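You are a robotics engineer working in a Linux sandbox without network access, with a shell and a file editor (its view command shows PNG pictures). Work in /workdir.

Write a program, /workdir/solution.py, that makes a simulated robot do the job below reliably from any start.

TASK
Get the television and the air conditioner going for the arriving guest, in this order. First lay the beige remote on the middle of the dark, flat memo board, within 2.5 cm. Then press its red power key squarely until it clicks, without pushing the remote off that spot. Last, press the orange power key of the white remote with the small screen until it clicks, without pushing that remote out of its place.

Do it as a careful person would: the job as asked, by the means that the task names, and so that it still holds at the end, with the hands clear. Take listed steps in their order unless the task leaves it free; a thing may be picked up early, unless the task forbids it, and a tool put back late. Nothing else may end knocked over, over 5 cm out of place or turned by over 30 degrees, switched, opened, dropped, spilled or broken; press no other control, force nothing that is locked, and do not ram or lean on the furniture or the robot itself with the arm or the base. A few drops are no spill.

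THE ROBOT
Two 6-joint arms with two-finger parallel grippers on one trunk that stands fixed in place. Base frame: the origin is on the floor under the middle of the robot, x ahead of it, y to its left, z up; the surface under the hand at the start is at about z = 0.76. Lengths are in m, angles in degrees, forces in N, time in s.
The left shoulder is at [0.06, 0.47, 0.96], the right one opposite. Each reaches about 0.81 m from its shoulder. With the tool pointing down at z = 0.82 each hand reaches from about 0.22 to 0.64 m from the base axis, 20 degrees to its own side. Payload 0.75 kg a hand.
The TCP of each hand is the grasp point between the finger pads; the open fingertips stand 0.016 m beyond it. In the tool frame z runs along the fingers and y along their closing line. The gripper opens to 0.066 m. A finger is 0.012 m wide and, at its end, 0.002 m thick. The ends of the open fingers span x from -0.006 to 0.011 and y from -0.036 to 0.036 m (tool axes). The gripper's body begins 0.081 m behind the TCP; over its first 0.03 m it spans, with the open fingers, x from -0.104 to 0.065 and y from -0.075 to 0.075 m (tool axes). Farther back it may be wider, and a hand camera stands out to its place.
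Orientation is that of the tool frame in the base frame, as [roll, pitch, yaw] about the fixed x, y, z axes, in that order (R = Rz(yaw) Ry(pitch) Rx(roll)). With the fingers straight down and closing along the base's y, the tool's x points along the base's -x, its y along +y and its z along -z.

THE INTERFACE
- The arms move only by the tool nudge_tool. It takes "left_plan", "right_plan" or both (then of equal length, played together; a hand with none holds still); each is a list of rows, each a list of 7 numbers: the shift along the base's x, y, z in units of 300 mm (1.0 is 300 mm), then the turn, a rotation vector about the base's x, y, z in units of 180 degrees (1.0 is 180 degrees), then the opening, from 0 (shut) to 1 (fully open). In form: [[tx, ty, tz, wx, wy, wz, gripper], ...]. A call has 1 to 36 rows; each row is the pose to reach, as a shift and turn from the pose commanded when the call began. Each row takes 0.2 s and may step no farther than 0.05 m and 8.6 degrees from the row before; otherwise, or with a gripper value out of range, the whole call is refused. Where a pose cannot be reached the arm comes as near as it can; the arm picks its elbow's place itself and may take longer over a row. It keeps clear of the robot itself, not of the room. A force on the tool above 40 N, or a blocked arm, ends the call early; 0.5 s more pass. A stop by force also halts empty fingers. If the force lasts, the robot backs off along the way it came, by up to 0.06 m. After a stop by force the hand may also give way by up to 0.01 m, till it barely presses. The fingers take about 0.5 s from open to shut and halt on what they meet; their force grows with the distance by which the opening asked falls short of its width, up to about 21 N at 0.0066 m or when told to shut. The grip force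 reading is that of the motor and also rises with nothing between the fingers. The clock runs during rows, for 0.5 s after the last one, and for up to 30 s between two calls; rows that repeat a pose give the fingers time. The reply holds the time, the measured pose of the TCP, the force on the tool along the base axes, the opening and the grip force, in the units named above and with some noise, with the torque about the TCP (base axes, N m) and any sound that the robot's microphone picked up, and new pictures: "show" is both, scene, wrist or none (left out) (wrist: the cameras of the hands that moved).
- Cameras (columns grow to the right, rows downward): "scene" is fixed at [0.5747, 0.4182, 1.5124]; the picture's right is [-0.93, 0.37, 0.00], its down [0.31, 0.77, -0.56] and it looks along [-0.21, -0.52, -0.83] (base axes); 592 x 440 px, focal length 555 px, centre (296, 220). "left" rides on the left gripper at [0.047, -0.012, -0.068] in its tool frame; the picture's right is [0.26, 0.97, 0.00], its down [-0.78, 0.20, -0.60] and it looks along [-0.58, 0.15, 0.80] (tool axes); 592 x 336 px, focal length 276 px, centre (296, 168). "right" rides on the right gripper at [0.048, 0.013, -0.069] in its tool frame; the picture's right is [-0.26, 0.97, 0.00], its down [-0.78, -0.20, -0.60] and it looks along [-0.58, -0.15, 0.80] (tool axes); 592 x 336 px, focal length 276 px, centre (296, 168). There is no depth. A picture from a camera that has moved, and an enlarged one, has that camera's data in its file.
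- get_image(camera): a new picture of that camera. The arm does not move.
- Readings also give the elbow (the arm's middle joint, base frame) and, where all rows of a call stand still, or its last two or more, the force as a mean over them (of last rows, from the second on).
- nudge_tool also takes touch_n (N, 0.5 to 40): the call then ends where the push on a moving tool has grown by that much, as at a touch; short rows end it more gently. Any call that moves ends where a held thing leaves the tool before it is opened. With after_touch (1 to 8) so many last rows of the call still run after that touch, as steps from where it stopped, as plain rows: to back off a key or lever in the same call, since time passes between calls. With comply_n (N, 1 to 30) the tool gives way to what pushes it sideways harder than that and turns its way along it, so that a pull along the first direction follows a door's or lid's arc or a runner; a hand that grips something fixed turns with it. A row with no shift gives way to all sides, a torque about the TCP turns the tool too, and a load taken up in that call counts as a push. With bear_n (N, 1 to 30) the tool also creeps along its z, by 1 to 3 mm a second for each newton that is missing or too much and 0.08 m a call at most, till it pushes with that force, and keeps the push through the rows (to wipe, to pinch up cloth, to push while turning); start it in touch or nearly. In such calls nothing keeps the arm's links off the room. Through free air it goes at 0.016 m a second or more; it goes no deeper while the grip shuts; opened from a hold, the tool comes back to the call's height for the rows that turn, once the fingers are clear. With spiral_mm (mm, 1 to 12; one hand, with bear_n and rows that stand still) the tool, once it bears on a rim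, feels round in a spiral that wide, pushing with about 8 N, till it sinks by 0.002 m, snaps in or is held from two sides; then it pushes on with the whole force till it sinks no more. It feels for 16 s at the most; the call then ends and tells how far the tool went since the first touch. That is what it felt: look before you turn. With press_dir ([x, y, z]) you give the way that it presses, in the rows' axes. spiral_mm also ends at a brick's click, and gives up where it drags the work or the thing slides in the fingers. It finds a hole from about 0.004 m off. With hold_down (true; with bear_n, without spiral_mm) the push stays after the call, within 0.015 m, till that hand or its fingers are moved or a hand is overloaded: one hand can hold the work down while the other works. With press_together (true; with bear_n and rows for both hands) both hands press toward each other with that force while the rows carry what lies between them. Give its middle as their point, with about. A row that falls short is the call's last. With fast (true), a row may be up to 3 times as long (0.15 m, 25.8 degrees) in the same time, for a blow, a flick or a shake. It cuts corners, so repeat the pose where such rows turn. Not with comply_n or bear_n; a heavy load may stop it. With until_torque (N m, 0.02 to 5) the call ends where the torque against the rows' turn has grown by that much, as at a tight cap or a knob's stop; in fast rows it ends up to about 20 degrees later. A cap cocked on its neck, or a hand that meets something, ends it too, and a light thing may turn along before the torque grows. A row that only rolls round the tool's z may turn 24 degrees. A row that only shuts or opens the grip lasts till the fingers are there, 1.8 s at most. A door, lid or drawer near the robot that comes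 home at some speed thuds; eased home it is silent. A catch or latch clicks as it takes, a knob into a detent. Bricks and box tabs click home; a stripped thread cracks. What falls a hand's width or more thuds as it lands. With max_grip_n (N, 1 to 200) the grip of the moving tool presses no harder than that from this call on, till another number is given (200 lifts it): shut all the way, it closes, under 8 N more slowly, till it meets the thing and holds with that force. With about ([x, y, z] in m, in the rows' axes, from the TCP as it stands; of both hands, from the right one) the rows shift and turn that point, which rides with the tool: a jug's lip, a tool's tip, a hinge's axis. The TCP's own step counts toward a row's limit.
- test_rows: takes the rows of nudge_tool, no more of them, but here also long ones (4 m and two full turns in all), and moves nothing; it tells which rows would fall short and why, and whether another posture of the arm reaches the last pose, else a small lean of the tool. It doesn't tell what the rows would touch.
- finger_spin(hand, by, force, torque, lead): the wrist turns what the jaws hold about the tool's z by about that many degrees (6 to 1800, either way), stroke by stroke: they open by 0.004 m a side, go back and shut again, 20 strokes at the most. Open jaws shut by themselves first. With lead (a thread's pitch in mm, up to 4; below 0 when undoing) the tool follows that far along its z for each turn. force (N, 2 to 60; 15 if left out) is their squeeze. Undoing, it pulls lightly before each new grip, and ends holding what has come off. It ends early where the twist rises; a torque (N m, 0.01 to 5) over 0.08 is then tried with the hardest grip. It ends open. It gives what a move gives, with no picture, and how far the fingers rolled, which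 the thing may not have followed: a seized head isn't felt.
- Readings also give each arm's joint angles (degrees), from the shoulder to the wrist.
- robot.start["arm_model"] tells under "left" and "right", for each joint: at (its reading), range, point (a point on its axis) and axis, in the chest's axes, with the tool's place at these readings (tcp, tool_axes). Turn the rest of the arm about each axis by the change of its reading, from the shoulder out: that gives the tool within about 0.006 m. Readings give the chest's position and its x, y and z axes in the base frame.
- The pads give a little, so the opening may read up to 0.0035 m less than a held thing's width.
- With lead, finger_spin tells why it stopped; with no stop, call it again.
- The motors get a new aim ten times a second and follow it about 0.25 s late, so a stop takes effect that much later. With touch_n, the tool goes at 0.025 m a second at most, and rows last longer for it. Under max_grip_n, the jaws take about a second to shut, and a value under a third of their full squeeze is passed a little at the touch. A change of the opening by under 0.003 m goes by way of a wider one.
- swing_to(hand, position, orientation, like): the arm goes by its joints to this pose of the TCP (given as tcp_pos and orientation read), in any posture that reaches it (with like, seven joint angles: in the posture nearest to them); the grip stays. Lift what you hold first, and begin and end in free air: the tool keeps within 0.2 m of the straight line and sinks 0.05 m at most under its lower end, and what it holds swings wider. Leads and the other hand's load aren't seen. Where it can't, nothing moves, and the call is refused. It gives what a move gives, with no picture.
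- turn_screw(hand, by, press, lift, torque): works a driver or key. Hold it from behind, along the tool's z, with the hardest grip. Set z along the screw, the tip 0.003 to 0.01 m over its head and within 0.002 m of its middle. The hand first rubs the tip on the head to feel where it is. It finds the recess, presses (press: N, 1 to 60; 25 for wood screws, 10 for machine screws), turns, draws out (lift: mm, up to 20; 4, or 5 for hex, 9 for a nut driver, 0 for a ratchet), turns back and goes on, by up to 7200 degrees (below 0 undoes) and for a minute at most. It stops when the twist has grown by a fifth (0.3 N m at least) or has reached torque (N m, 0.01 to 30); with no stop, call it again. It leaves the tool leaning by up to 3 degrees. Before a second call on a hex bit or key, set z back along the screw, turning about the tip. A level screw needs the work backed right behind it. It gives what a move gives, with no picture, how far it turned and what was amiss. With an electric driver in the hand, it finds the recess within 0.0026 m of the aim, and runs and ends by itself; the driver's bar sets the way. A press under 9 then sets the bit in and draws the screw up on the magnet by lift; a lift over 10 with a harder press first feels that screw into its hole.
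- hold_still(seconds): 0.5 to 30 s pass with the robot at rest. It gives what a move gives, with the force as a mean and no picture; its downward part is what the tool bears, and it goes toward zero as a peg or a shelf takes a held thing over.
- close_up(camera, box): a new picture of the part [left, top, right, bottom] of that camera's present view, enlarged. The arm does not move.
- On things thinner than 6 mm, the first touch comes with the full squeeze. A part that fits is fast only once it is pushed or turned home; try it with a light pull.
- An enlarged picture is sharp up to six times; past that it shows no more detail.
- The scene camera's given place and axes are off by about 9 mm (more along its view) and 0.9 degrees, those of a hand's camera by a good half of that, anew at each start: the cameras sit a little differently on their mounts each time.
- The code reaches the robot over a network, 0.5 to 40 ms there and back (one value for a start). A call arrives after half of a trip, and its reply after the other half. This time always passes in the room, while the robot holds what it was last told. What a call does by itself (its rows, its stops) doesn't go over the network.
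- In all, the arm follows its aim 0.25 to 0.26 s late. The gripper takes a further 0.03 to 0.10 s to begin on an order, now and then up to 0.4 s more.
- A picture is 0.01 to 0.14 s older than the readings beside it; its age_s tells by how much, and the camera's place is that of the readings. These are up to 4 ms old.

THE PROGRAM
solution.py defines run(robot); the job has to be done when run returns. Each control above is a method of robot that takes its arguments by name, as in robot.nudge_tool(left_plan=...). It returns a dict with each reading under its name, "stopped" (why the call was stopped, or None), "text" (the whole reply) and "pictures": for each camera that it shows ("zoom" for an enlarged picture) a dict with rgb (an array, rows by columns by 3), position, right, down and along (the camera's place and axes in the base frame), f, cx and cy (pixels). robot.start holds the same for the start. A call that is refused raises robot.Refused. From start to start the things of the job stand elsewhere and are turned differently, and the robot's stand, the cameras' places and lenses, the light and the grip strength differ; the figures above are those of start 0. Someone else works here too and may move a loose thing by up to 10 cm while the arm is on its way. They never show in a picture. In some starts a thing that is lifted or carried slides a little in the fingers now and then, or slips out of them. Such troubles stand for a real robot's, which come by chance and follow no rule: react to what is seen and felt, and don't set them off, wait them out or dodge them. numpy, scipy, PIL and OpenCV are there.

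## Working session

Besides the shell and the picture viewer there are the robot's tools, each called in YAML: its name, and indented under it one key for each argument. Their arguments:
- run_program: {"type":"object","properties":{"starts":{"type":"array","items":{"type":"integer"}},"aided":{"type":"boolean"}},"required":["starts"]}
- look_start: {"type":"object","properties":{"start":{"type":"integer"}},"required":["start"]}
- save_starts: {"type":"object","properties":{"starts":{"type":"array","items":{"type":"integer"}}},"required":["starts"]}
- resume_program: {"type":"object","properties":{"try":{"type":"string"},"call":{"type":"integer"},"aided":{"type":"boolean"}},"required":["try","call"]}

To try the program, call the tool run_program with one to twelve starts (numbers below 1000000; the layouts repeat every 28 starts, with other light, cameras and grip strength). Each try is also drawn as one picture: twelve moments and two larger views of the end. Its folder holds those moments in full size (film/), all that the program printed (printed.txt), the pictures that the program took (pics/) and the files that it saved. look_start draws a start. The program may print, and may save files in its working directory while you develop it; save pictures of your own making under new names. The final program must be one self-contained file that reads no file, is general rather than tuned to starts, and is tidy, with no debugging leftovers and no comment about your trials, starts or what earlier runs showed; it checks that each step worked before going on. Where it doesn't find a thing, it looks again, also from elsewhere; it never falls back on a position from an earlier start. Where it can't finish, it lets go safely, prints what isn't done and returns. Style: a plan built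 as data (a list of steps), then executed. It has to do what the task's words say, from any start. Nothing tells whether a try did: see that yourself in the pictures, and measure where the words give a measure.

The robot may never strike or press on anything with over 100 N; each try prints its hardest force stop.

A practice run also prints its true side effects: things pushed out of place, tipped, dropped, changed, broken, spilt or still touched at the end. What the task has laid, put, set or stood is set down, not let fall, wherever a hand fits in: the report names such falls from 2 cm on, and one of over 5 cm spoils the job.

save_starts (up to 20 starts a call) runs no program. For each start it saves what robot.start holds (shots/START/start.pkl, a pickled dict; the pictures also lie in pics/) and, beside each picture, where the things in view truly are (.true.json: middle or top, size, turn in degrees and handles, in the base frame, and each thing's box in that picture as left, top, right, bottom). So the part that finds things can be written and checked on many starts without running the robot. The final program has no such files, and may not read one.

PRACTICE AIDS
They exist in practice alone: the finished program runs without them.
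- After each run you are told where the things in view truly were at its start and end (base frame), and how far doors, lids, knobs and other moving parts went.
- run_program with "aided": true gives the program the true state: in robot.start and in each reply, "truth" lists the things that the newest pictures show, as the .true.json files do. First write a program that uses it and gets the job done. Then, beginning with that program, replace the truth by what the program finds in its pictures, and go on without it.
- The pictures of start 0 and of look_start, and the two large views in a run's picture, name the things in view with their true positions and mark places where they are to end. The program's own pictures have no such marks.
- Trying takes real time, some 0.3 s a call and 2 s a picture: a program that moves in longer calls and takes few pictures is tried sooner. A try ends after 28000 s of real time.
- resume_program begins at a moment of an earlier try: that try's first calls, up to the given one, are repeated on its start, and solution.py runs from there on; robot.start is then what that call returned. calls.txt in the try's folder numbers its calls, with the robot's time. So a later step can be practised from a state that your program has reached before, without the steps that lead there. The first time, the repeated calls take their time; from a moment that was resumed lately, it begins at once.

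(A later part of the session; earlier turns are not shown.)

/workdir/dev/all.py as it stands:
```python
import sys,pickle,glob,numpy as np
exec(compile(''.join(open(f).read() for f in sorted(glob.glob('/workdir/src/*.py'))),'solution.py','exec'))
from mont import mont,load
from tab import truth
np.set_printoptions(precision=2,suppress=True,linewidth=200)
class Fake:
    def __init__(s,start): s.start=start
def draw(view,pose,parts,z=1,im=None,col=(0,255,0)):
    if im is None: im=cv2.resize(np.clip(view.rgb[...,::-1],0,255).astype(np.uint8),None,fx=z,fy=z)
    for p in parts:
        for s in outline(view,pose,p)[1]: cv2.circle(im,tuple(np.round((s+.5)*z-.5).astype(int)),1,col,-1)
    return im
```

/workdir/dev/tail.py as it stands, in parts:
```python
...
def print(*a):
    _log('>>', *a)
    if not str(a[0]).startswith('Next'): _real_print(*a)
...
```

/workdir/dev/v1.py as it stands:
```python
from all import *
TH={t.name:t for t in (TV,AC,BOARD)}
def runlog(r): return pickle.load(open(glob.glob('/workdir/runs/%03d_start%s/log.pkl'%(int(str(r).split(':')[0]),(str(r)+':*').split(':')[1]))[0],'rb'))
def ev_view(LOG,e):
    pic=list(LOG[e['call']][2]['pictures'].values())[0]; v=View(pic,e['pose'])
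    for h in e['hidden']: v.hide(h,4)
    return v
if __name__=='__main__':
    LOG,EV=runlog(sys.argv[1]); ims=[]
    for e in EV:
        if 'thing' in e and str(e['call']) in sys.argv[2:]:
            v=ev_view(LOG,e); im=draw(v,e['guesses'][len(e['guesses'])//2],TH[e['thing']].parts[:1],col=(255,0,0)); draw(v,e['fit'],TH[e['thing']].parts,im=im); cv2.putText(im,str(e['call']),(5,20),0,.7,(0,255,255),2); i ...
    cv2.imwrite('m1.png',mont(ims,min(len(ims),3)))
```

run_program:
  starts: [84,86,87,88,90,91,92,93,106,107,108,111]
  aided: true

```text
start 84: the program ran to its end; ended at 292 s after 147 calls; force stops 0; side effects: none; picture: runs/028_start84/film.png
truly, at the start (base frame, m): TV remote middle [0.542, -0.139, 0.768], turned 90.0 degrees; memo board middle [0.561, 0.012, 0.764], turned -174.0 degrees; TV power key middle [0.605, -0.15, 0.776], slid to -0.0 (shut 0.0, open 0.002); air conditioner power key middle [0.513, 0.213, 0.778], slid to -0.0 (shut 0.0, open 0.002); air conditioner remote middle [0.483, 0.204, 0.769], turned 89.0 degrees; lid middle [0.35, 0.22, 0.931], turned 70.0 degrees; night light middle [0.315, 0.06, 0.835], turned 90.0 degrees; lid middle [0.345, 0.29, 0.931], turned 85.0 degrees; water bottle middle [0.35, 0.22, 0.847], turned 70.0 degrees; lid middle [0.35, 0.36, 0.931], turned 100.0 degrees; water bottle middle [0.345, 0.29, 0.847], turned 85.0 degrees; channel down key middle [0.578, -0.151, 0.776], slid to -0.0 (shut 0.0, open 0.002); last channel key middle [0.578, -0.139, 0.776], slid to -0.0 (shut 0.0, open 0.002); volume down key middle [0.578, -0.128, 0.776], slid to -0.0 (shut 0.0, open 0.002); cooler key middle [0.475, 0.195, 0.778], slid to -0.0 (shut 0.0, open 0.002); water bottle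 middle [0.35, 0.36, 0.847], turned 100.0 degrees
truly, at the end (base frame, m): TV remote middle [0.563, 0.009, 0.775], turned -134.0 degrees; memo board middle [0.561, 0.012, 0.764], turned -174.0 degrees; TV power key middle [0.525, 0.06, 0.784], slid to -0.0 (shut 0.0, open 0.002); air conditioner power key middle [0.514, 0.213, 0.778], slid to -0.0 (shut 0.0, open 0.002); air conditioner remote middle [0.484, 0.204, 0.769], turned 89.0 degrees; lid middle [0.35, 0.36, 0.931], turned 100.0 degrees; lid middle [0.345, 0.29, 0.931], turned 85.0 degrees; water bottle middle [0.345, 0.43, 0.847], turned 115.0 degrees; water bottle middle [0.35, 0.36, 0.847], turned 100.0 degrees; lid middle [0.35, 0.22, 0.931], turned 70.0 degrees; water bottle middle [0.345, 0.29, 0.847], turned 85.0 degrees; water bottle middle [0.35, 0.22, 0.847], turned 70.0 degrees; wooden tray middle [0.46, -0.415, 0.791], turned 90.0 degrees
truly, parts that move: TV power key slides from 0 (shut) to 2 (open) mm: -0 at the start, -0 to 1.5 on the way, -0 at the end; air conditioner power key slides from 0 (shut) to 2 (open) mm: -0 at the start, -0 to 1.5 on the way, -0 at the end; channel down key slides from 0 (shut) to 2 (open) mm: -0 at the start, -0 to -0 on the way, -0 at the end; last channel key slides from 0 (shut) to 2 (open) mm: -0 at the start, -0 to -0 on the way, -0 at the end; volume down key slides from 0 (shut) to 2 (open) mm: -0 at the start, -0 to -0 on the way, -0 at the end; cooler key slides from 0 (shut) to 2 (open) mm: -0 at the start, -0 to -0 on the way, -0 at the end; warmer key slides from 0 (shut) to 2 (open) mm: -0 at the start, -0 to -0 on the way, -0 at the end; fan speed key slides from 0 (shut) to 2 (open) mm: -0 at the start, -0 to -0 on the way, -0 at the end
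Done: the beige remote lies on the memo board and both power keys have clicked.

start 86: the program ran to its end; ended at 310 s after 150 calls; force stops 0; side effects: none; picture: runs/028_start86/film.png
truly, at the start (base frame, m): TV remote middle [0.614, -0.207, 0.768], turned 90.0 degrees; memo board middle [0.54, -0.062, 0.764], turned 112.0 degrees; air conditioner power key middle [0.585, 0.075, 0.778], slid to -0.0 (shut 0.0, open 0.002); air conditioner remote middle [0.612, 0.091, 0.769], turned -76.0 degrees; lid middle [0.35, 0.17, 0.931], turned 70.0 degrees; lid middle [0.345, 0.24, 0.931], turned 85.0 degrees; water bottle middle [0.35, 0.17, 0.847], turned 70.0 degrees; night light middle [0.315, 0.01, 0.835], turned 90.0 degrees; lid middle [0.35, 0.31, 0.931], turned 100.0 degrees; water bottle middle [0.345, 0.24, 0.847], turned 85.0 degrees; water bottle middle [0.35, 0.31, 0.847], turned 100.0 degrees; sleep key middle [0.56, 0.088, 0.778], slid to -0.0 (shut 0.0, open 0.002); display light key middle [0.565, 0.07, 0.778], slid to -0.0 (shut 0.0, open 0.002); water bottle middle [0.345, 0.38, 0.847], turned 115.0 degrees; wooden tray middle [0.46, -0.465, 0.791], turned 90.0 degrees; mode key middle [0.581, 0.093, 0.778], slid to -0.0 (shut 0.0, open 0.002)
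truly, at the end (base frame, m): TV remote middle [0.54, -0.062, 0.775], turned -58.0 degrees; memo board middle [0.54, -0.062, 0.764], turned 112.0 degrees; TV power key middle [0.481, -0.087, 0.784], slid to -0.0 (shut 0.0, open 0.002); air conditioner power key middle [0.586, 0.075, 0.778], slid to -0.0 (shut 0.0, open 0.002); air conditioner remote middle [0.612, 0.091, 0.769], turned -76.0 degrees; lid middle [0.345, 0.24, 0.931], turned 85.0 degrees; water bottle middle [0.35, 0.31, 0.847], turned 100.0 degrees; lid middle [0.35, 0.17, 0.931], turned 70.0 degrees; water bottle middle [0.345, 0.24, 0.847], turned 85.0 degrees; wooden tray middle [0.46, -0.465, 0.791], turned 90.0 degrees; water bottle middle [0.35, 0.17, 0.847], turned 70.0 degrees
truly, parts that move: air conditioner power key slides from 0 (shut) to 2 (open) mm: -0 at the start, -0 to 1.5 on the way, -0 at the end; sleep key slides from 0 (shut) to 2 (open) mm: -0 at the start, -0 to -0 on the way, -0 at the end; display light key slides from 0 (shut) to 2 (open) mm: -0 at the start, -0 to -0 on the way, -0 at the end; mode key slides from 0 (shut) to 2 (open) mm: -0 at the start, -0 to -0 on the way, -0 at the end; fan speed key slides from 0 (shut) to 2 (open) mm: -0 at the start, -0 to -0 on the way, -0 at the end; TV power key slides from 0 (shut) to 2 (open) mm: -0 at the start, -0 to 1.5 on the way, -0 at the end; TV remote key 0 slides from 0 (shut) to 2 (open) mm: -0 at the start, -0 to -0 on the way, -0 at the end; TV remote key 7 slides from 0 (shut) to 2 (open) mm: -0 at the start, -0 to -0 on the way, -0 at the end
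Done: the beige remote lies on the memo board and both power keys have clicked.

start 87: the program ran to its end; ended at 218 s after 107 calls; force stops 0; side effects: none; picture: runs/028_start87/film.png
truly, at the start (base frame, m): TV remote middle [0.442, -0.185, 0.768], turned 90.0 degrees; memo board middle [0.424, -0.035, 0.764], turned 179.0 degrees; TV power key middle [0.505, -0.195, 0.776], slid to -0.0 (shut 0.0, open 0.002); air conditioner power key middle [0.543, 0.091, 0.778], slid to -0.0 (shut 0.0, open 0.002); air conditioner remote middle [0.573, 0.081, 0.769], turned -125.0 degrees; lid middle [0.35, 0.17, 0.931], turned 70.0 degrees; TV remote key 0 middle [0.406, -0.185, 0.776], slid to -0.0 (shut 0.0, open 0.002); TV remote key 9 middle [0.423, -0.196, 0.776], slid to -0.0 (shut 0.0, open 0.002); TV remote key 8 middle [0.423, -0.185, 0.776], slid to -0.0 (shut 0.0, open 0.002); TV remote key 7 middle [0.423, -0.173, 0.776], slid to -0.0 (shut 0.0, open 0.002); TV remote key 6 middle [0.44, -0.196, 0.776], slid to -0.0 (shut 0.0, open 0.002); lid middle [0.345, 0.24, 0.931], turned 85.0 degrees; night light middle [0.315, 0.01, 0.835], turned 90.0 degrees; TV remote key 5 middle [0.44, -0.185, 0.776], slid to -0.0 (shut 0.0, open 0.002); TV remote key 4 middle [0.44, -0.173, 0.776], slid to -0.0 (shut 0.0, open 0.002); TV remote key 3 middle [0.457, -0.196, 0.776], slid to -0.0 (shut 0.0, open 0.002)
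truly, at the end (base frame, m): TV remote middle [0.424, -0.033, 0.775], turned 9.0 degrees; memo board middle [0.424, -0.035, 0.764], turned 179.0 degrees; TV power key middle [0.424, -0.097, 0.784], slid to -0.0 (shut 0.0, open 0.002); air conditioner power key middle [0.544, 0.091, 0.778], slid to -0.0 (shut 0.0, open 0.002); air conditioner remote middle [0.574, 0.081, 0.769], turned -125.0 degrees; lid middle [0.35, 0.31, 0.931], turned 100.0 degrees; water bottle middle [0.345, 0.38, 0.847], turned 115.0 degrees; lid middle [0.345, 0.24, 0.931], turned 85.0 degrees; water bottle middle [0.35, 0.31, 0.847], turned 100.0 degrees; lid middle [0.35, 0.17, 0.931], turned 70.0 degrees; water bottle middle [0.345, 0.24, 0.847], turned 85.0 degrees; wooden tray middle [0.46, -0.465, 0.791], turned 90.0 degrees; water bottle middle [0.35, 0.17, 0.847], turned 70.0 degrees
truly, parts that move: TV power key slides from 0 (shut) to 2 (open) mm: -0 at the start, -0 to 1.5 on the way, -0 at the end; air conditioner power key slides from 0 (shut) to 2 (open) mm: -0 at the start, -0 to 1.5 on the way, -0 at the end; TV remote key 0 slides from 0 (shut) to 2 (open) mm: -0 at the start, -0 to -0 on the way, -0 at the end; TV remote key 9 slides from 0 (shut) to 2 (open) mm: -0 at the start, -0 to -0 on the way, -0 at the end; TV remote key 8 slides from 0 (shut) to 2 (open) mm: -0 at the start, -0 to -0 on the way, -0 at the end; TV remote key 7 slides from 0 (shut) to 2 (open) mm: -0 at the start, -0 to -0 on the way, -0 at the end; TV remote key 6 slides from 0 (shut) to 2 (open) mm: -0 at the start, -0 to -0 on the way, -0 at the end; TV remote key 5 slides from 0 (shut) to 2 (open) mm: -0 at the start, -0 to -0 on the way, -0 at the end
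Done: the beige remote lies on the memo board and both power keys have clicked.

start 88: the program ran to its end; ended at 216 s after 105 calls; force stops 0; side effects: none; picture: runs/028_start88/film.png
truly, at the start (base frame, m): TV remote middle [0.595, -0.106, 0.768], turned 90.0 degrees; memo board middle [0.462, 0.011, 0.764], turned -111.0 degrees; TV power key middle [0.658, -0.117, 0.776], slid to -0.0 (shut 0.0, open 0.002); air conditioner power key middle [0.563, 0.174, 0.778], slid to -0.0 (shut 0.0, open 0.002); air conditioner remote middle [0.532, 0.168, 0.769], turned 84.0 degrees; lid middle [0.35, 0.22, 0.931], turned 70.0 degrees; lid middle [0.345, 0.29, 0.931], turned 85.0 degrees; night light middle [0.315, 0.06, 0.835], turned 90.0 degrees; water bottle middle [0.35, 0.22, 0.847], turned 70.0 degrees; water bottle middle [0.345, 0.29, 0.847], turned 85.0 degrees; lid middle [0.35, 0.36, 0.931], turned 100.0 degrees; water bottle middle [0.35, 0.36, 0.847], turned 100.0 degrees; cooler key middle [0.523, 0.159, 0.778], slid to -0.0 (shut 0.0, open 0.002); wooden tray middle [0.46, -0.415, 0.791], turned 90.0 degrees; warmer key middle [0.525, 0.178, 0.778], slid to -0.0 (shut 0.0, open 0.002); fan speed key middle [0.542, 0.157, 0.778], slid to -0.0 (shut 0.0, open 0.002)
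truly, at the end (base frame, m): TV remote middle [0.464, 0.015, 0.775], turned 130.0 degrees; memo board middle [0.462, 0.011, 0.764], turned -111.0 degrees; TV power key middle [0.519, 0.047, 0.784], slid to -0.0 (shut 0.0, open 0.002); air conditioner power key middle [0.563, 0.174, 0.778], slid to -0.0 (shut 0.0, open 0.002); air conditioner remote middle [0.532, 0.168, 0.769], turned 84.0 degrees; lid middle [0.345, 0.29, 0.931], turned 85.0 degrees; water bottle middle [0.35, 0.36, 0.847], turned 100.0 degrees; lid middle [0.35, 0.22, 0.931], turned 70.0 degrees; water bottle middle [0.345, 0.29, 0.847], turned 85.0 degrees; water bottle middle [0.35, 0.22, 0.847], turned 70.0 degrees; wooden tray middle [0.46, -0.415, 0.791], turned 90.0 degrees; plain slipper middle [0.499, 0.39, 0.775]
truly, parts that move: TV power key slides from 0 (shut) to 2 (open) mm: -0 at the start, -0 to 1.5 on the way, -0 at the end; air conditioner power key slides from 0 (shut) to 2 (open) mm: -0 at the start, -0 to 1.5 on the way, -0 at the end; cooler key slides from 0 (shut) to 2 (open) mm: -0 at the start, -0 to -0 on the way, -0 at the end; warmer key slides from 0 (shut) to 2 (open) mm: -0 at the start, -0 to -0 on the way, -0 at the end; fan speed key slides from 0 (shut) to 2 (open) mm: -0 at the start, -0 to -0 on the way, -0 at the end; swing key slides from 0 (shut) to 2 (open) mm: -0 at the start, -0 to -0 on the way, -0 at the end; channel down key slides from 0 (shut) to 2 (open) mm: -0 at the start, -0 to -0 on the way, -0 at the end; last channel key slides from 0 (shut) to 2 (open) mm: -0 at the start, -0 to -0 on the way, -0 at the end
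Done: the beige remote lies on the memo board and both power keys have clicked.

start 90: the program ran to its end; ended at 335 s after 147 calls; force stops 0; side effects: none; picture: runs/028_start90/film.png
truly, at the start (base frame, m): TV remote middle [0.523, -0.131, 0.768], turned 90.0 degrees; memo board middle [0.515, -0.003, 0.764], turned -110.0 degrees; TV power key middle [0.586, -0.141, 0.776], slid to -0.0 (shut 0.0, open 0.002); air conditioner power key middle [0.489, 0.115, 0.778], slid to -0.0 (shut 0.0, open 0.002); air conditioner remote middle [0.517, 0.129, 0.769], turned -82.0 degrees; lid middle [0.4, 0.22, 0.931], turned 70.0 degrees; night light middle [0.365, 0.06, 0.835], turned 90.0 degrees; lid middle [0.395, 0.29, 0.931], turned 85.0 degrees; water bottle middle [0.4, 0.22, 0.847], turned 70.0 degrees; water bottle middle [0.395, 0.29, 0.847], turned 85.0 degrees; lid middle [0.4, 0.36, 0.931], turned 100.0 degrees; sleep key middle [0.465, 0.131, 0.778], slid to -0.0 (shut 0.0, open 0.002); display light key middle [0.468, 0.112, 0.778], slid to -0.0 (shut 0.0, open 0.002); mode key middle [0.486, 0.134, 0.778], slid to -0.0 (shut 0.0, open 0.002); fan speed key middle [0.505, 0.137, 0.778], slid to -0.0 (shut 0.0, open 0.002); swing key middle [0.507, 0.118, 0.778], slid to -0.0 (shut 0.0, open 0.002)
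truly, at the end (base frame, m): TV remote middle [0.515, 0.0, 0.775], turned -50.0 degrees; memo board middle [0.515, -0.003, 0.764], turned -110.0 degrees; TV power key middle [0.46, -0.032, 0.784], slid to -0.0 (shut 0.0, open 0.002); air conditioner power key middle [0.489, 0.115, 0.778], slid to -0.0 (shut 0.0, open 0.002); air conditioner remote middle [0.517, 0.129, 0.769], turned -82.0 degrees; lid middle [0.395, 0.29, 0.931], turned 85.0 degrees; water bottle middle [0.4, 0.36, 0.847], turned 100.0 degrees; lid middle [0.4, 0.22, 0.931], turned 70.0 degrees; water bottle middle [0.395, 0.29, 0.847], turned 85.0 degrees; water bottle middle [0.4, 0.22, 0.847], turned 70.0 degrees
truly, parts that move: TV power key slides from 0 (shut) to 2 (open) mm: -0 at the start, -0 to 1.5 on the way, -0 at the end; air conditioner power key slides from 0 (shut) to 2 (open) mm: -0 at the start, -0 to 1.5 on the way, -0 at the end; sleep key slides from 0 (shut) to 2 (open) mm: -0 at the start, -0 to -0 on the way, -0 at the end; display light key slides from 0 (shut) to 2 (open) mm: -0 at the start, -0 to -0 on the way, -0 at the end; mode key slides from 0 (shut) to 2 (open) mm: -0 at the start, -0 to -0 on the way, -0 at the end; fan speed key slides from 0 (shut) to 2 (open) mm: -0 at the start, -0 to -0 on the way, -0 at the end; swing key slides from 0 (shut) to 2 (open) mm: -0 at the start, -0 to -0 on the way, -0 at the end; TV remote key 0 slides from 0 (shut) to 2 (open) mm: -0 at the start, -0 to -0 on the way, -0 at the end
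Done: the beige remote lies on the memo board and both power keys have clicked.

start 91: the program ran to its end; ended at 239 s after 105 calls; force stops 0; side effects: none; picture: runs/028_start91/film.png
truly, at the start (base frame, m): TV remote middle [0.606, -0.095, 0.768], turned 90.0 degrees; memo board middle [0.466, 0.052, 0.764], turned 16.0 degrees; TV power key middle [0.669, -0.106, 0.776], slid to -0.0 (shut 0.0, open 0.002); air conditioner power key middle [0.573, 0.207, 0.778], slid to -0.0 (shut 0.0, open 0.002); air conditioner remote middle [0.542, 0.205, 0.769], turned 76.0 degrees; lid middle [0.4, 0.27, 0.931], turned 70.0 degrees; lid middle [0.395, 0.34, 0.931], turned 85.0 degrees; water bottle middle [0.4, 0.27, 0.847], turned 70.0 degrees; night light middle [0.365, 0.11, 0.835], turned 90.0 degrees; water bottle middle [0.395, 0.34, 0.847], turned 85.0 degrees; lid middle [0.4, 0.41, 0.931], turned 100.0 degrees; cooler key middle [0.532, 0.198, 0.778], slid to -0.0 (shut 0.0, open 0.002); water bottle middle [0.4, 0.41, 0.847], turned 100.0 degrees; warmer key middle [0.536, 0.216, 0.778], slid to -0.0 (shut 0.0, open 0.002); fan speed key middle [0.55, 0.193, 0.778], slid to -0.0 (shut 0.0, open 0.002); swing key middle [0.555, 0.212, 0.778], slid to -0.0 (shut 0.0, open 0.002)
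truly, at the end (base frame, m): TV remote middle [0.466, 0.052, 0.775], turned 165.0 degrees; memo board middle [0.466, 0.052, 0.764], turned 16.0 degrees; TV power key middle [0.493, 0.111, 0.784], slid to -0.0 (shut 0.0, open 0.002); air conditioner power key middle [0.574, 0.207, 0.778], slid to -0.0 (shut 0.0, open 0.002); air conditioner remote middle [0.542, 0.205, 0.769], turned 76.0 degrees; lid middle [0.395, 0.48, 0.931], turned 115.0 degrees; lid middle [0.4, 0.41, 0.931], turned 100.0 degrees; lid middle [0.395, 0.34, 0.931], turned 85.0 degrees; lid middle [0.4, 0.27, 0.931], turned 70.0 degrees; water bottle middle [0.395, 0.48, 0.847], turned 115.0 degrees; lid middle [0.405, 0.59, 0.867], turned 90.0 degrees; water bottle middle [0.4, 0.41, 0.847], turned 100.0 degrees; water bottle middle [0.395, 0.34, 0.847], turned 85.0 degrees; tea tin middle [0.405, 0.59, 0.816], turned 90.0 degrees; water bottle middle [0.4, 0.27, 0.847], turned 70.0 degrees
truly, parts that move: TV power key slides from 0 (shut) to 2 (open) mm: -0 at the start, -0 to 1.5 on the way, -0 at the end; air conditioner power key slides from 0 (shut) to 2 (open) mm: -0 at the start, -0 to 1.5 on the way, -0 at the end; cooler key slides from 0 (shut) to 2 (open) mm: -0 at the start, -0 to -0 on the way, -0 at the end; warmer key slides from 0 (shut) to 2 (open) mm: -0 at the start, -0 to -0 on the way, -0 at the end; fan speed key slides from 0 (shut) to 2 (open) mm: -0 at the start, -0 to -0 on the way, -0 at the end; swing key slides from 0 (shut) to 2 (open) mm: -0 at the start, -0 to -0 on the way, -0 at the end; TV remote key 0 slides from 0 (shut) to 2 (open) mm: -0 at the start, -0 to -0 on the way, -0 at the end; volume down key slides from 0 (shut) to 2 (open) mm: -0 at the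 start, -0 to -0 on the way, -0 at the end
Done: the beige remote lies on the memo board and both power keys have clicked.

start 92: the program ran to its end; ended at 393 s after 194 calls; force stops 0; side effects: none; picture: runs/028_start92/film.png
truly, at the start (base frame, m): TV remote middle [0.598, -0.217, 0.768], turned 90.0 degrees; memo board middle [0.636, -0.098, 0.764], turned 77.0 degrees; TV power key middle [0.661, -0.228, 0.776], slid to -0.0 (shut 0.0, open 0.002); air conditioner power key middle [0.544, 0.055, 0.778], slid to -0.0 (shut 0.0, open 0.002); air conditioner remote middle [0.514, 0.046, 0.769], turned 90.0 degrees; lid middle [0.35, 0.12, 0.931], turned 70.0 degrees; lid middle [0.345, 0.19, 0.931], turned 85.0 degrees; water bottle middle [0.35, 0.12, 0.847], turned 70.0 degrees; night light middle [0.315, -0.04, 0.835], turned 90.0 degrees; lid middle [0.35, 0.26, 0.931], turned 100.0 degrees; water bottle middle [0.345, 0.19, 0.847], turned 85.0 degrees; water bottle middle [0.35, 0.26, 0.847], turned 100.0 degrees; warmer key middle [0.506, 0.056, 0.778], slid to -0.0 (shut 0.0, open 0.002); cooler key middle [0.506, 0.037, 0.778], slid to -0.0 (shut 0.0, open 0.002); swing key middle [0.525, 0.055, 0.778], slid to -0.0 (shut 0.0, open 0.002); fan speed key middle [0.525, 0.036, 0.778], slid to -0.0 (shut 0.0, open 0.002)
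truly, at the end (base frame, m): TV remote middle [0.667, -0.155, 0.775], turned -64.0 degrees; memo board middle [0.666, -0.157, 0.764], turned 77.0 degrees; TV power key middle [0.606, -0.173, 0.784], slid to -0.0 (shut 0.0, open 0.002); air conditioner power key middle [0.544, 0.055, 0.778], slid to -0.0 (shut 0.0, open 0.002); air conditioner remote middle [0.514, 0.046, 0.769], turned 90.0 degrees; lid middle [0.35, 0.26, 0.931], turned 100.0 degrees; water bottle middle [0.345, 0.33, 0.847], turned 115.0 degrees; lid middle [0.345, 0.19, 0.931], turned 85.0 degrees; water bottle middle [0.35, 0.26, 0.847], turned 100.0 degrees; water bottle middle [0.345, 0.19, 0.847], turned 85.0 degrees; lid middle [0.35, 0.12, 0.931], turned 70.0 degrees; wooden tray middle [0.46, -0.515, 0.791], turned 90.0 degrees
truly, parts that move: TV power key slides from 0 (shut) to 2 (open) mm: -0 at the start, -0 to 1.5 on the way, -0 at the end; air conditioner power key slides from 0 (shut) to 2 (open) mm: -0 at the start, -0 to 1.5 on the way, -0 at the end; warmer key slides from 0 (shut) to 2 (open) mm: -0 at the start, -0 to -0 on the way, -0 at the end; cooler key slides from 0 (shut) to 2 (open) mm: -0 at the start, -0 to -0 on the way, -0 at the end; swing key slides from 0 (shut) to 2 (open) mm: -0 at the start, -0 to -0 on the way, -0 at the end; fan speed key slides from 0 (shut) to 2 (open) mm: -0 at the start, -0 to -0 on the way, -0 at the end; TV remote key 0 slides from 0 (shut) to 2 (open) mm: -0 at the start, -0 to -0 on the way, -0 at the end; TV remote key 7 slides from 0 (shut) to 2 (open) mm: -0 at the start, -0 to -0 on the way, -0 at the end
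Setback: the right arm was stopped: stopped in row 5 (right hand): the held thing left the tool; the commanded pose is now the measured one
Done: the beige remote lies on the memo board and both power keys have clicked.

start 93: the program ran to its end; ended at 451 s after 213 calls; force stops 0; side effects: none; picture: runs/028_start93/film.png
truly, at the start (base frame, m): TV remote middle [0.597, -0.104, 0.768], turned 90.0 degrees; memo board middle [0.532, -0.004, 0.764], turned 91.0 degrees; air conditioner power key middle [0.599, 0.123, 0.778], slid to -0.0 (shut 0.0, open 0.002); air conditioner remote middle [0.568, 0.125, 0.769], turned 69.0 degrees; lid middle [0.35, 0.22, 0.931], turned 70.0 degrees; lid middle [0.345, 0.29, 0.931], turned 85.0 degrees; water bottle middle [0.35, 0.22, 0.847], turned 70.0 degrees; night light middle [0.315, 0.06, 0.835], turned 90.0 degrees; lid middle [0.35, 0.36, 0.931], turned 100.0 degrees; water bottle middle [0.345, 0.29, 0.847], turned 85.0 degrees; water bottle middle [0.35, 0.36, 0.847], turned 100.0 degrees; wooden tray middle [0.46, -0.415, 0.791], turned 90.0 degrees; water bottle middle [0.345, 0.43, 0.847], turned 115.0 degrees; cooler key middle [0.557, 0.119, 0.778], slid to -0.0 (shut 0.0, open 0.002); warmer key middle [0.564, 0.137, 0.778], slid to -0.0 (shut 0.0, open 0.002); fan speed key middle [0.575, 0.112, 0.778], slid to -0.0 (shut 0.0, open 0.002)
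truly, at the end (base frame, m): TV remote middle [0.601, -0.069, 0.775], turned -58.0 degrees; memo board middle [0.601, -0.074, 0.764], turned 91.0 degrees; TV power key middle [0.542, -0.093, 0.784], slid to -0.0 (shut 0.0, open 0.002); air conditioner power key middle [0.6, 0.123, 0.778], slid to -0.0 (shut 0.0, open 0.002); air conditioner remote middle [0.569, 0.125, 0.769], turned 69.0 degrees; lid middle [0.345, 0.29, 0.931], turned 85.0 degrees; lid middle [0.35, 0.22, 0.931], turned 70.0 degrees; water bottle middle [0.345, 0.29, 0.847], turned 85.0 degrees; water bottle middle [0.35, 0.22, 0.847], turned 70.0 degrees; wooden tray middle [0.46, -0.415, 0.791], turned 90.0 degrees
truly, parts that move: air conditioner power key slides from 0 (shut) to 2 (open) mm: -0 at the start, -0 to 1.5 on the way, -0 at the end; cooler key slides from 0 (shut) to 2 (open) mm: -0 at the start, -0 to -0 on the way, -0 at the end; warmer key slides from 0 (shut) to 2 (open) mm: -0 at the start, -0 to -0 on the way, -0 at the end; fan speed key slides from 0 (shut) to 2 (open) mm: -0 at the start, -0 to -0 on the way, -0 at the end; swing key slides from 0 (shut) to 2 (open) mm: -0 at the start, -0 to -0 on the way, -0 at the end; TV power key slides from 0 (shut) to 2 (open) mm: -0 at the start, -0 to 1.5 on the way, -0 at the end; TV remote key 0 slides from 0 (shut) to 2 (open) mm: -0 at the start, -0 to -0 on the way, -0 at the end; TV remote key 9 slides from 0 (shut) to 2 (open) mm: -0 at the start, -0 to -0 on the way, -0 at the end
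Done: the beige remote lies on the memo board and both power keys have clicked.

start 106: the program ran to its end; ended at 222 s after 108 calls; force stops 0; side effects: none; picture: runs/028_start106/film.png
truly, at the start (base frame, m): TV remote middle [0.619, -0.129, 0.768], turned 90.0 degrees; memo board middle [0.504, -0.04, 0.764], turned -89.0 degrees; TV power key middle [0.682, -0.14, 0.776], slid to -0.0 (shut 0.0, open 0.002); air conditioner power key middle [0.432, 0.167, 0.778], slid to -0.0 (shut 0.0, open 0.002); air conditioner remote middle [0.436, 0.136, 0.769], turned 170.0 degrees; lid middle [0.35, 0.22, 0.931], turned 70.0 degrees; night light middle [0.315, 0.06, 0.835], turned 90.0 degrees; water bottle middle [0.35, 0.22, 0.847], turned 70.0 degrees; lid middle [0.345, 0.29, 0.931], turned 85.0 degrees; warmer key middle [0.425, 0.13, 0.778], slid to -0.0 (shut 0.0, open 0.002); swing key middle [0.429, 0.148, 0.778], slid to -0.0 (shut 0.0, open 0.002); cooler key middle [0.444, 0.126, 0.778], slid to -0.0 (shut 0.0, open 0.002); fan speed key middle [0.447, 0.145, 0.778], slid to -0.0 (shut 0.0, open 0.002); mode key middle [0.451, 0.164, 0.778], slid to -0.0 (shut 0.0, open 0.002); water bottle middle [0.345, 0.29, 0.847], turned 85.0 degrees; display light key middle [0.436, 0.188, 0.778], slid to -0.0 (shut 0.0, open 0.002)
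truly, at the end (base frame, m): TV remote middle [0.509, -0.04, 0.775], turned 71.0 degrees; memo board middle [0.504, -0.04, 0.764], turned -89.0 degrees; TV power key middle [0.565, -0.07, 0.784], slid to -0.0 (shut 0.0, open 0.002); air conditioner power key middle [0.432, 0.167, 0.778], slid to -0.0 (shut 0.0, open 0.002); air conditioner remote middle [0.436, 0.136, 0.769], turned 170.0 degrees; lid middle [0.345, 0.29, 0.931], turned 85.0 degrees; water bottle middle [0.345, 0.43, 0.847], turned 115.0 degrees; water bottle middle [0.35, 0.36, 0.847], turned 100.0 degrees; lid middle [0.35, 0.22, 0.931], turned 70.0 degrees; water bottle middle [0.345, 0.29, 0.847], turned 85.0 degrees; water bottle middle [0.35, 0.22, 0.847], turned 70.0 degrees; wooden tray middle [0.46, -0.415, 0.791], turned 90.0 degrees; plain slipper middle [0.499, 0.39, 0.775]
truly, parts that move: TV power key slides from 0 (shut) to 2 (open) mm: -0 at the start, -0 to 1.5 on the way, -0 at the end; air conditioner power key slides from 0 (shut) to 2 (open) mm: -0 at the start, -0 to 1.5 on the way, -0 at the end; warmer key slides from 0 (shut) to 2 (open) mm: -0 at the start, -0 to -0 on the way, -0 at the end; swing key slides from 0 (shut) to 2 (open) mm: -0 at the start, -0 to -0 on the way, -0 at the end; cooler key slides from 0 (shut) to 2 (open) mm: -0 at the start, -0 to -0 on the way, -0 at the end; fan speed key slides from 0 (shut) to 2 (open) mm: -0 at the start, -0 to -0 on the way, -0 at the end; mode key slides from 0 (shut) to 2 (open) mm: -0 at the start, -0 to -0 on the way, -0 at the end; display light key slides from 0 (shut) to 2 (open) mm: -0 at the start, -0 to -0 on the way, -0 at the end
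Done: the beige remote lies on the memo board and both power keys have clicked.

start 107: the program ran to its end; ended at 361 s after 170 calls; force stops 0; side effects: none; picture: runs/028_start107/film.png
truly, at the start (base frame, m): TV remote middle [0.539, -0.173, 0.768], turned 90.0 degrees; memo board middle [0.511, 0.007, 0.764], turned -179.0 degrees; air conditioner power key middle [0.455, 0.153, 0.778], slid to -0.0 (shut 0.0, open 0.002); air conditioner remote middle [0.486, 0.157, 0.769], turned -100.0 degrees; lid middle [0.35, 0.22, 0.931], turned 70.0 degrees; lid middle [0.345, 0.29, 0.931], turned 85.0 degrees; night light middle [0.315, 0.06, 0.835], turned 90.0 degrees; water bottle middle [0.35, 0.22, 0.847], turned 70.0 degrees; water bottle middle [0.345, 0.29, 0.847], turned 85.0 degrees; lid middle [0.35, 0.36, 0.931], turned 100.0 degrees; display light key middle [0.434, 0.157, 0.778], slid to -0.0 (shut 0.0, open 0.002); sleep key middle [0.437, 0.175, 0.778], slid to -0.0 (shut 0.0, open 0.002); mode key middle [0.458, 0.172, 0.778], slid to -0.0 (shut 0.0, open 0.002); swing key middle [0.473, 0.15, 0.778], slid to -0.0 (shut 0.0, open 0.002); fan speed key middle [0.477, 0.168, 0.778], slid to -0.0 (shut 0.0, open 0.002); warmer key middle [0.492, 0.146, 0.778], slid to -0.0 (shut 0.0, open 0.002)
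truly, at the end (base frame, m): TV remote middle [0.513, 0.007, 0.775], turned 159.0 degrees; memo board middle [0.511, 0.007, 0.764], turned -179.0 degrees; TV power key middle [0.545, 0.063, 0.784], slid to -0.0 (shut 0.0, open 0.002); air conditioner power key middle [0.455, 0.153, 0.778], slid to -0.0 (shut 0.0, open 0.002); air conditioner remote middle [0.486, 0.157, 0.769], turned -100.0 degrees; lid middle [0.35, 0.36, 0.931], turned 100.0 degrees; lid middle [0.345, 0.29, 0.931], turned 85.0 degrees; water bottle middle [0.345, 0.43, 0.847], turned 115.0 degrees; water bottle middle [0.35, 0.36, 0.847], turned 100.0 degrees; lid middle [0.35, 0.22, 0.931], turned 70.0 degrees; water bottle middle [0.345, 0.29, 0.847], turned 85.0 degrees; water bottle middle [0.35, 0.22, 0.847], turned 70.0 degrees; wooden tray middle [0.46, -0.415, 0.791], turned 90.0 degrees
truly, parts that move: air conditioner power key slides from 0 (shut) to 2 (open) mm: -0 at the start, -0 to 1.5 on the way, -0 at the end; display light key slides from 0 (shut) to 2 (open) mm: -0 at the start, -0 to -0 on the way, -0 at the end; sleep key slides from 0 (shut) to 2 (open) mm: -0 at the start, -0 to -0 on the way, -0 at the end; mode key slides from 0 (shut) to 2 (open) mm: -0 at the start, -0 to -0 on the way, -0 at the end; swing key slides from 0 (shut) to 2 (open) mm: -0 at the start, -0 to -0 on the way, -0 at the end; fan speed key slides from 0 (shut) to 2 (open) mm: -0 at the start, -0 to -0 on the way, -0 at the end; warmer key slides from 0 (shut) to 2 (open) mm: -0 at the start, -0 to -0 on the way, -0 at the end; TV power key slides from 0 (shut) to 2 (open) mm: -0 at the start, -0 to 1.5 on the way, -0 at the end
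Setback: the right arm was stopped: stopped in row 21 (right hand): the held thing left the tool; the commanded pose is now the measured one
Done: the beige remote lies on the memo board and both power keys have clicked.

start 108: the program ran to its end; ended at 273 s after 130 calls; force stops 0; side effects: none; picture: runs/028_start108/film.png
truly, at the start (base frame, m): TV remote middle [0.579, -0.064, 0.768], turned 90.0 degrees; memo board middle [0.391, 0.106, 0.764], turned -161.0 degrees; TV power key middle [0.642, -0.075, 0.776], slid to -0.0 (shut 0.0, open 0.002); air conditioner power key middle [0.616, 0.229, 0.778], slid to -0.0 (shut 0.0, open 0.002); air conditioner remote middle [0.585, 0.224, 0.769], turned 82.0 degrees; night light middle [0.315, 0.16, 0.835], turned 90.0 degrees; lid middle [0.35, 0.32, 0.931], turned 70.0 degrees; water bottle middle [0.35, 0.32, 0.847], turned 70.0 degrees; lid middle [0.345, 0.39, 0.931], turned 85.0 degrees; water bottle middle [0.345, 0.39, 0.847], turned 85.0 degrees; lid middle [0.35, 0.46, 0.931], turned 100.0 degrees; wooden tray middle [0.46, -0.315, 0.791], turned 90.0 degrees; cooler key middle [0.576, 0.216, 0.778], slid to -0.0 (shut 0.0, open 0.002); warmer key middle [0.578, 0.235, 0.778], slid to -0.0 (shut 0.0, open 0.002); fan speed key middle [0.594, 0.213, 0.778], slid to -0.0 (shut 0.0, open 0.002); swing key middle [0.597, 0.232, 0.778], slid to -0.0 (shut 0.0, open 0.002)
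truly, at the end (base frame, m): TV remote middle [0.379, 0.105, 0.775], turned 176.0 degrees; memo board middle [0.391, 0.106, 0.764], turned -161.0 degrees; TV power key middle [0.393, 0.167, 0.784], slid to -0.0 (shut 0.0, open 0.002); air conditioner power key middle [0.616, 0.229, 0.778], slid to -0.0 (shut 0.0, open 0.002); air conditioner remote middle [0.585, 0.224, 0.769], turned 82.0 degrees; lid middle [0.35, 0.46, 0.931], turned 100.0 degrees; lid middle [0.345, 0.53, 0.931], turned 115.0 degrees; lid middle [0.345, 0.39, 0.931], turned 85.0 degrees; lid middle [0.35, 0.32, 0.931], turned 70.0 degrees; water bottle middle [0.35, 0.46, 0.847], turned 100.0 degrees; water bottle middle [0.345, 0.53, 0.847], turned 115.0 degrees; water bottle middle [0.345, 0.39, 0.847], turned 85.0 degrees; lid middle [0.355, 0.64, 0.867], turned 90.0 degrees; water bottle middle [0.35, 0.32, 0.847], turned 70.0 degrees; tea tin middle [0.355, 0.64, 0.816], turned 90.0 degrees; night light middle [0.315, 0.16, 0.835], turned 90.0 degrees
truly, parts that move: TV power key slides from 0 (shut) to 2 (open) mm: -0 at the start, -0 to 1.5 on the way, -0 at the end; air conditioner power key slides from 0 (shut) to 2 (open) mm: -0 at the start, -0 to 1.5 on the way, -0 at the end; cooler key slides from 0 (shut) to 2 (open) mm: -0 at the start, -0 to -0 on the way, -0 at the end; warmer key slides from 0 (shut) to 2 (open) mm: -0 at the start, -0 to -0 on the way, -0 at the end; fan speed key slides from 0 (shut) to 2 (open) mm: -0 at the start, -0 to -0 on the way, -0 at the end; swing key slides from 0 (shut) to 2 (open) mm: -0 at the start, -0 to -0 on the way, -0 at the end; channel down key slides from 0 (shut) to 2 (open) mm: -0 at the start, -0 to -0 on the way, -0 at the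 end; last channel key slides from 0 (shut) to 2 (open) mm: -0 at the start, -0 to -0 on the way, -0 at the end
Setback: the right arm was stopped: stopped in row 8 (right hand): the held thing left the tool; the commanded pose is now the measured one
Done: the beige remote lies on the memo board and both power keys have clicked.

start 111: the program ran to its end; ended at 240 s after 107 calls; force stops 0; side effects: none; picture: runs/028_start111/film.png
truly, at the start (base frame, m): TV remote middle [0.412, -0.11, 0.768], turned 90.0 degrees; memo board middle [0.594, -0.087, 0.764], turned 147.0 degrees; TV power key middle [0.475, -0.121, 0.776], slid to -0.0 (shut 0.0, open 0.002); air conditioner power key middle [0.601, 0.157, 0.778], slid to -0.0 (shut 0.0, open 0.002); air conditioner remote middle [0.573, 0.142, 0.769], turned 101.0 degrees; lid middle [0.35, 0.22, 0.931], turned 70.0 degrees; night light middle [0.315, 0.06, 0.835], turned 90.0 degrees; water bottle middle [0.35, 0.22, 0.847], turned 70.0 degrees; lid middle [0.345, 0.29, 0.931], turned 85.0 degrees; TV remote key 0 middle [0.376, -0.11, 0.776], slid to -0.0 (shut 0.0, open 0.002); water bottle middle [0.345, 0.29, 0.847], turned 85.0 degrees; TV remote key 9 middle [0.393, -0.122, 0.776], slid to -0.0 (shut 0.0, open 0.002); TV remote key 8 middle [0.393, -0.11, 0.776], slid to -0.0 (shut 0.0, open 0.002); TV remote key 7 middle [0.393, -0.099, 0.776], slid to -0.0 (shut 0.0, open 0.002); TV remote key 6 middle [0.41, -0.122, 0.776], slid to -0.0 (shut 0.0, open 0.002); TV remote key 5 middle [0.41, -0.11, 0.776], slid to -0.0 (shut 0.0, open 0.002)
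truly, at the end (base frame, m): TV remote middle [0.592, -0.093, 0.775], turned -24.0 degrees; memo board middle [0.594, -0.087, 0.764], turned 147.0 degrees; TV power key middle [0.557, -0.147, 0.784], slid to -0.0 (shut 0.0, open 0.002); air conditioner power key middle [0.601, 0.157, 0.778], slid to -0.0 (shut 0.0, open 0.002); air conditioner remote middle [0.573, 0.142, 0.769], turned 101.0 degrees; lid middle [0.35, 0.36, 0.931], turned 100.0 degrees; lid middle [0.345, 0.29, 0.931], turned 85.0 degrees; water bottle middle [0.345, 0.43, 0.847], turned 115.0 degrees; water bottle middle [0.35, 0.36, 0.847], turned 100.0 degrees; lid middle [0.35, 0.22, 0.931], turned 70.0 degrees; water bottle middle [0.345, 0.29, 0.847], turned 85.0 degrees; water bottle middle [0.35, 0.22, 0.847], turned 70.0 degrees; wooden tray middle [0.46, -0.415, 0.791], turned 90.0 degrees
truly, parts that move: TV power key slides from 0 (shut) to 2 (open) mm: -0 at the start, -0 to 1.5 on the way, -0 at the end; air conditioner power key slides from 0 (shut) to 2 (open) mm: -0 at the start, -0 to 1.5 on the way, -0 at the end; TV remote key 0 slides from 0 (shut) to 2 (open) mm: -0 at the start, -0 to -0 on the way, -0 at the end; TV remote key 9 slides from 0 (shut) to 2 (open) mm: -0 at the start, -0 to -0 on the way, -0 at the end; TV remote key 8 slides from 0 (shut) to 2 (open) mm: -0 at the start, -0 to -0 on the way, -0 at the end; TV remote key 7 slides from 0 (shut) to 2 (open) mm: -0 at the start, -0 to -0 on the way, -0 at the end; TV remote key 6 slides from 0 (shut) to 2 (open) mm: -0 at the start, -0 to -0 on the way, -0 at the end; TV remote key 5 slides from 0 (shut) to 2 (open) mm: -0 at the start, -0 to -0 on the way, -0 at the end
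Done: the beige remote lies on the memo board and both power keys have clicked.
```

```bash
cd /workdir/dev; python3 x9.py 28 | cut -c1-88; grep -c " NO " ../runs/028*/log.txt | tr '\n' ' '; grep -h "NOT SEEN" ../runs/028*/log.txt; grep "CARRY\|SURVEY\|PUSH\|Setback\|HEARD" ../runs/028_start108/log.txt ../runs/028_start93/log.txt -h | sed 's/white \[.*gap/gap/' | cut -c1-170; python3 - <<'E'
from v1 import *
LOG,EV=runlog('28:108')
c=[i for i,(n,k,r) in enumerate(LOG) if r.get('stopped')][0]
for i in range(c-3,c+5):
    n,k,r=LOG[i]
    print(i,n,r.get('right_tcp_pos'),r.get('right_gripper_width'),[(t['centre'],t['yaw'],t['tilt'],t['foot_top_z']) for t in r.get('truth',[]) if t['name']=='TV remote'])
E
```

```text
028_start106 74 right beige 20 15 sink 0.4 moved [ 1.  0. -2.] travel 1.5 click [0.2 0.2
028_start106 99 left white 18 -15 sink 2.6 moved [-1.  1. -1.] travel 1.5 click [ 0.7 -0
028_start107 142 left beige 18 15 sink 0.5 moved [ 0.  0. -2.] travel 1.5 click [-0.2 -0
028_start107 162 left white 18 -15 sink 2.1 moved [-1.  0. -1.] travel 1.5 click [-0.4 -
028_start108 102 left beige 18 -15 sink 0.9 moved [-1.  1. -2.] travel 1.5 click [ 0.5 -
028_start108 122 left white 18 -15 sink 0.8 moved [ 0.  0. -1.] travel 1.5 click [-1.1  
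028_start111 79 right beige 18 -15 sink 0.0 moved [ 0.  0. -2.] travel 1.5 click [0.9 0.
028_start111 99 left white 18 15 sink 0.5 moved [-1.  0. -1.] travel 1.5 click [-0.3 -0.
028_start84 120 left beige 18 15 sink -0.2 moved [ 0.  0. -2.] travel 1.5 click [0.7 0.1
028_start84 139 left white 18 15 sink 1.5 moved [ 0.  0. -1.] travel 1.5 click [-0.1 -0.
028_start86 122 right beige 18 15 sink -1.1 moved [ 0.  0. -2.] travel 1.5 click [-0.2 -
028_start86 142 left white 25 21 sink 0.5 moved [ 0.  0. -1.] travel 1.5 click [-0.6 -0.
028_start87 79 right beige 18 15 sink -0.2 moved [-1.  0. -2.] travel 1.5 click [0.3 0.3
028_start87 99 left white 18 15 sink 1.1 moved [ 0.  0. -1.] travel 1.5 click [-0.6 -0.2
028_start88 76 left beige 18 15 sink 0.1 moved [ 0.  0. -2.] travel 1.5 click [0.8 0.  0
028_start88 97 left white 18 15 sink 1.5 moved [-1.  1. -1.] travel 1.5 click [ 0.3 -0.8
028_start90 119 right beige 18 15 sink 0.4 moved [ 0.  0. -2.] travel 1.5 click [0.5 0.5
028_start90 139 left white 18 -15 sink 0.9 moved [-1.  1. -1.] travel 1.5 click [ 0.7 -0
028_start91 78 left beige 18 -15 sink 1.1 moved [ 0.  0. -2.] travel 1.5 click [ 0.7 -0.
028_start91 97 left white 18 15 sink 1.7 moved [ 0.  0. -1.] travel 1.5 click [ 0.3 -0.8
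028_start92 166 right beige 18 -15 sink -0.2 moved [ 0.  1. -2.] travel 1.5 click [-1.  
028_start92 186 left white 20 -15 sink 1.0 moved [ 0.  0. -1.] travel 1.5 click [ 0.5 -0
028_start93 185 right beige 18 15 sink 0.1 moved [ 0.  0. -2.] travel 1.5 click [0.3 0.1
028_start93 205 left white 20 15 sink 1.2 moved [ 0.  0. -1.] travel 1.5 click [0.3 0.  
../runs/028_start106/log.txt:0 ../runs/028_start107/log.txt:0 ../runs/028_start108/log.txt:0 ../runs/028_start111/log.txt:0 ../runs/028_start84/log.txt:0 ../runs/028_start86/log.txt:0 ../runs/028_start87/log.txt:0 ../runs/028_start88/log.txt:0 ../runs/028_start90/log.txt:0 ../runs/028_start91/log.txt:0 ../runs/028_start92/log.txt:0 ../runs/028_start93/log.txt:1 [90 186]   NOT SEEN memo board
[7 9] SURVEY 13s  beige [578.3 -58.7 760. ] -0 (err [-0.7  5.3]) memo  [390.6 110.6 760. ] 109 (err [-0.4  4.6]) gap 252.7 4
[22 53] SURVEY 12s  beige [578.3 -58.7 760. ] -0 (err [-0.7  5.3]) memo  [390.6 110.6 760. ] 109 (err [-0.4  4.6]) gap 252.8 4
[22 53] CARRY none
[22 53] CARRY none
[22 53] PUSH 24.32490744413338 right [ 0. 15.  0.]
[53 119] SURVEY 10s  beige [579.2 -45.2 760. ] -4 (err [-0.8  4.8]) memo  [390.6 110.6 760. ] 109 (err [-0.4  4.6]) gap 244.6 4
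[53 119] CARRY 4s right cost 23 along -20 lean 30 roll 0 -> [390.6 110.6] yaw 89 lift 26 last True
[80 177]    HEARD/STOP None stopped in row 8 (right hand): the held thing left the tool; the commanded pose is now the measured one
[82 180] >> Setback: the right arm was stopped: stopped in row 8 (right hand): the held thing left the tool; the commanded pose is now the measured one
[90 190] SURVEY 8s  beige [377.6 110.7 768. ] 86 (err [-0.4  5.7]) memo  [390.4 110.5 760. ] 109 (err [-0.6  4.5]) gap 12.8 4
[102 216]    HEARD/STOP click None
[110 226] SURVEY 9s  beige [378.3 110.4 768. ] 86 (err [-0.7  5.4]) memo  [390.5 110.4 760. ] 109 (err [-0.5  4.4]) gap 12.2 4
[122 251]    HEARD/STOP click None
[130 262] SURVEY 11s  beige [378.3 110.4 768. ] 86 (err [-0.7  5.4]) memo  [390.5 110.4 760. ] 109 (err [-0.5  4.4]) gap 12.2 4
[7 8] SURVEY 16s  beige [ 590.5 -124.3  760. ] 0 (err [ -6.5 -20.3]) memo  [524.8 -24.1 760. ] 1 (err [ -7.2 -20.1]) gap 119.7 4
[21 54] SURVEY 11s  beige [ 590.5 -124.3  760. ] 0 (err [ -6.5 -20.3]) memo  [524.8 -24.1 760. ] 1 (err [ -7.2 -20.1]) gap 119.7 4
[21 54] CARRY 4s right cost 34 along -10 lean 25 roll 0 -> [ 420. -120.] yaw -40 lift 26 last False
[63 129] SURVEY 10s  beige [ 420.  -121.5  760. ] -39 (err [ -7.  -22.5]) memo  [524.8 -24.1 760. ] 1 (err [ -7.2 -20.1]) gap 143.0 4
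[63 129] CARRY 4s right cost 14 along 10 lean 25 roll 0 -> [524.8 -24.1] yaw -139 lift 26 last True
[110 224] SURVEY 14s  beige [ 419.6 -122.7  760. ] -39 (err [ -7.4 -22.7]) memo  [593.8 -93.6 760. ] 2 (err [ -7.2 -19.6]) gap 176.6 4
[126 270] SURVEY 11s  beige [ 420. -123.  760.] -39 (err [ -7. -23.]) memo  [593.8 -93.6 760. ] 2 (err [ -7.2 -19.6]) gap 176.3 4
[126 270] CARRY 4s right cost 16 along 20 lean 25 roll 0 -> [593.8 -93.6] yaw -148 lift 26 last True
[173 355] SURVEY 13s  beige [593.5 -89.1 768. ] -148 (err [ -6.5 -19.1]) memo  [593.9 -93.6 760. ] 2 (err [ -7.1 -19.6]) gap 4.5 4
[185 386]    HEARD/STOP click None
[193 396] SURVEY 14s  beige [594.3 -88.6 768. ] -149 (err [ -6.7 -19.6]) memo  [594.  -93.5 760. ] 2 (err [ -7.  -19.5]) gap 4.9 4
[205 428]    HEARD/STOP click None
[213 438] SURVEY 14s  beige [594.3 -88.6 768. ] -149 (err [ -6.7 -19.6]) memo  [594.  -93.5 760. ] 2 (err [ -7.  -19.5]) gap 4.9 4
77 nudge_tool [0.4507, 0.0263, 0.8104] 0.0372 [([0.468, 0.04, 0.779], 141.0, 8, [0.76, 0.797])]
78 nudge_tool [0.3905, 0.0825, 0.8113] 0.0372 [([0.391, 0.103, 0.782], -180.0, 5, [0.767, 0.797])]
79 get_image None None [([0.391, 0.103, 0.782], -180.0, 5, [0.767, 0.797])]
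80 nudge_tool [0.39, 0.0844, 0.8139] 0.0001 [([0.378, 0.105, 0.775], 176.0, 0, [0.767, 0.783])]
81 nudge_tool [0.3952, 0.0932, 0.8435] 0.0001 [([0.378, 0.105, 0.775], 176.0, 0, [0.767, 0.783])]
82 nudge_tool [0.395, 0.0942, 0.847] 0.0598 [([0.378, 0.105, 0.775], 176.0, 0, [0.767, 0.783])]
83 nudge_tool [0.3974, 0.0983, 0.8725] 0.0598 [([0.378, 0.105, 0.775], 176.0, 0, [0.767, 0.783])]
84 nudge_tool [0.3934, 0.0564, 0.9349] 0.0598 [([0.378, 0.105, 0.775], 176.0, 0, [0.767, 0.783])]
```

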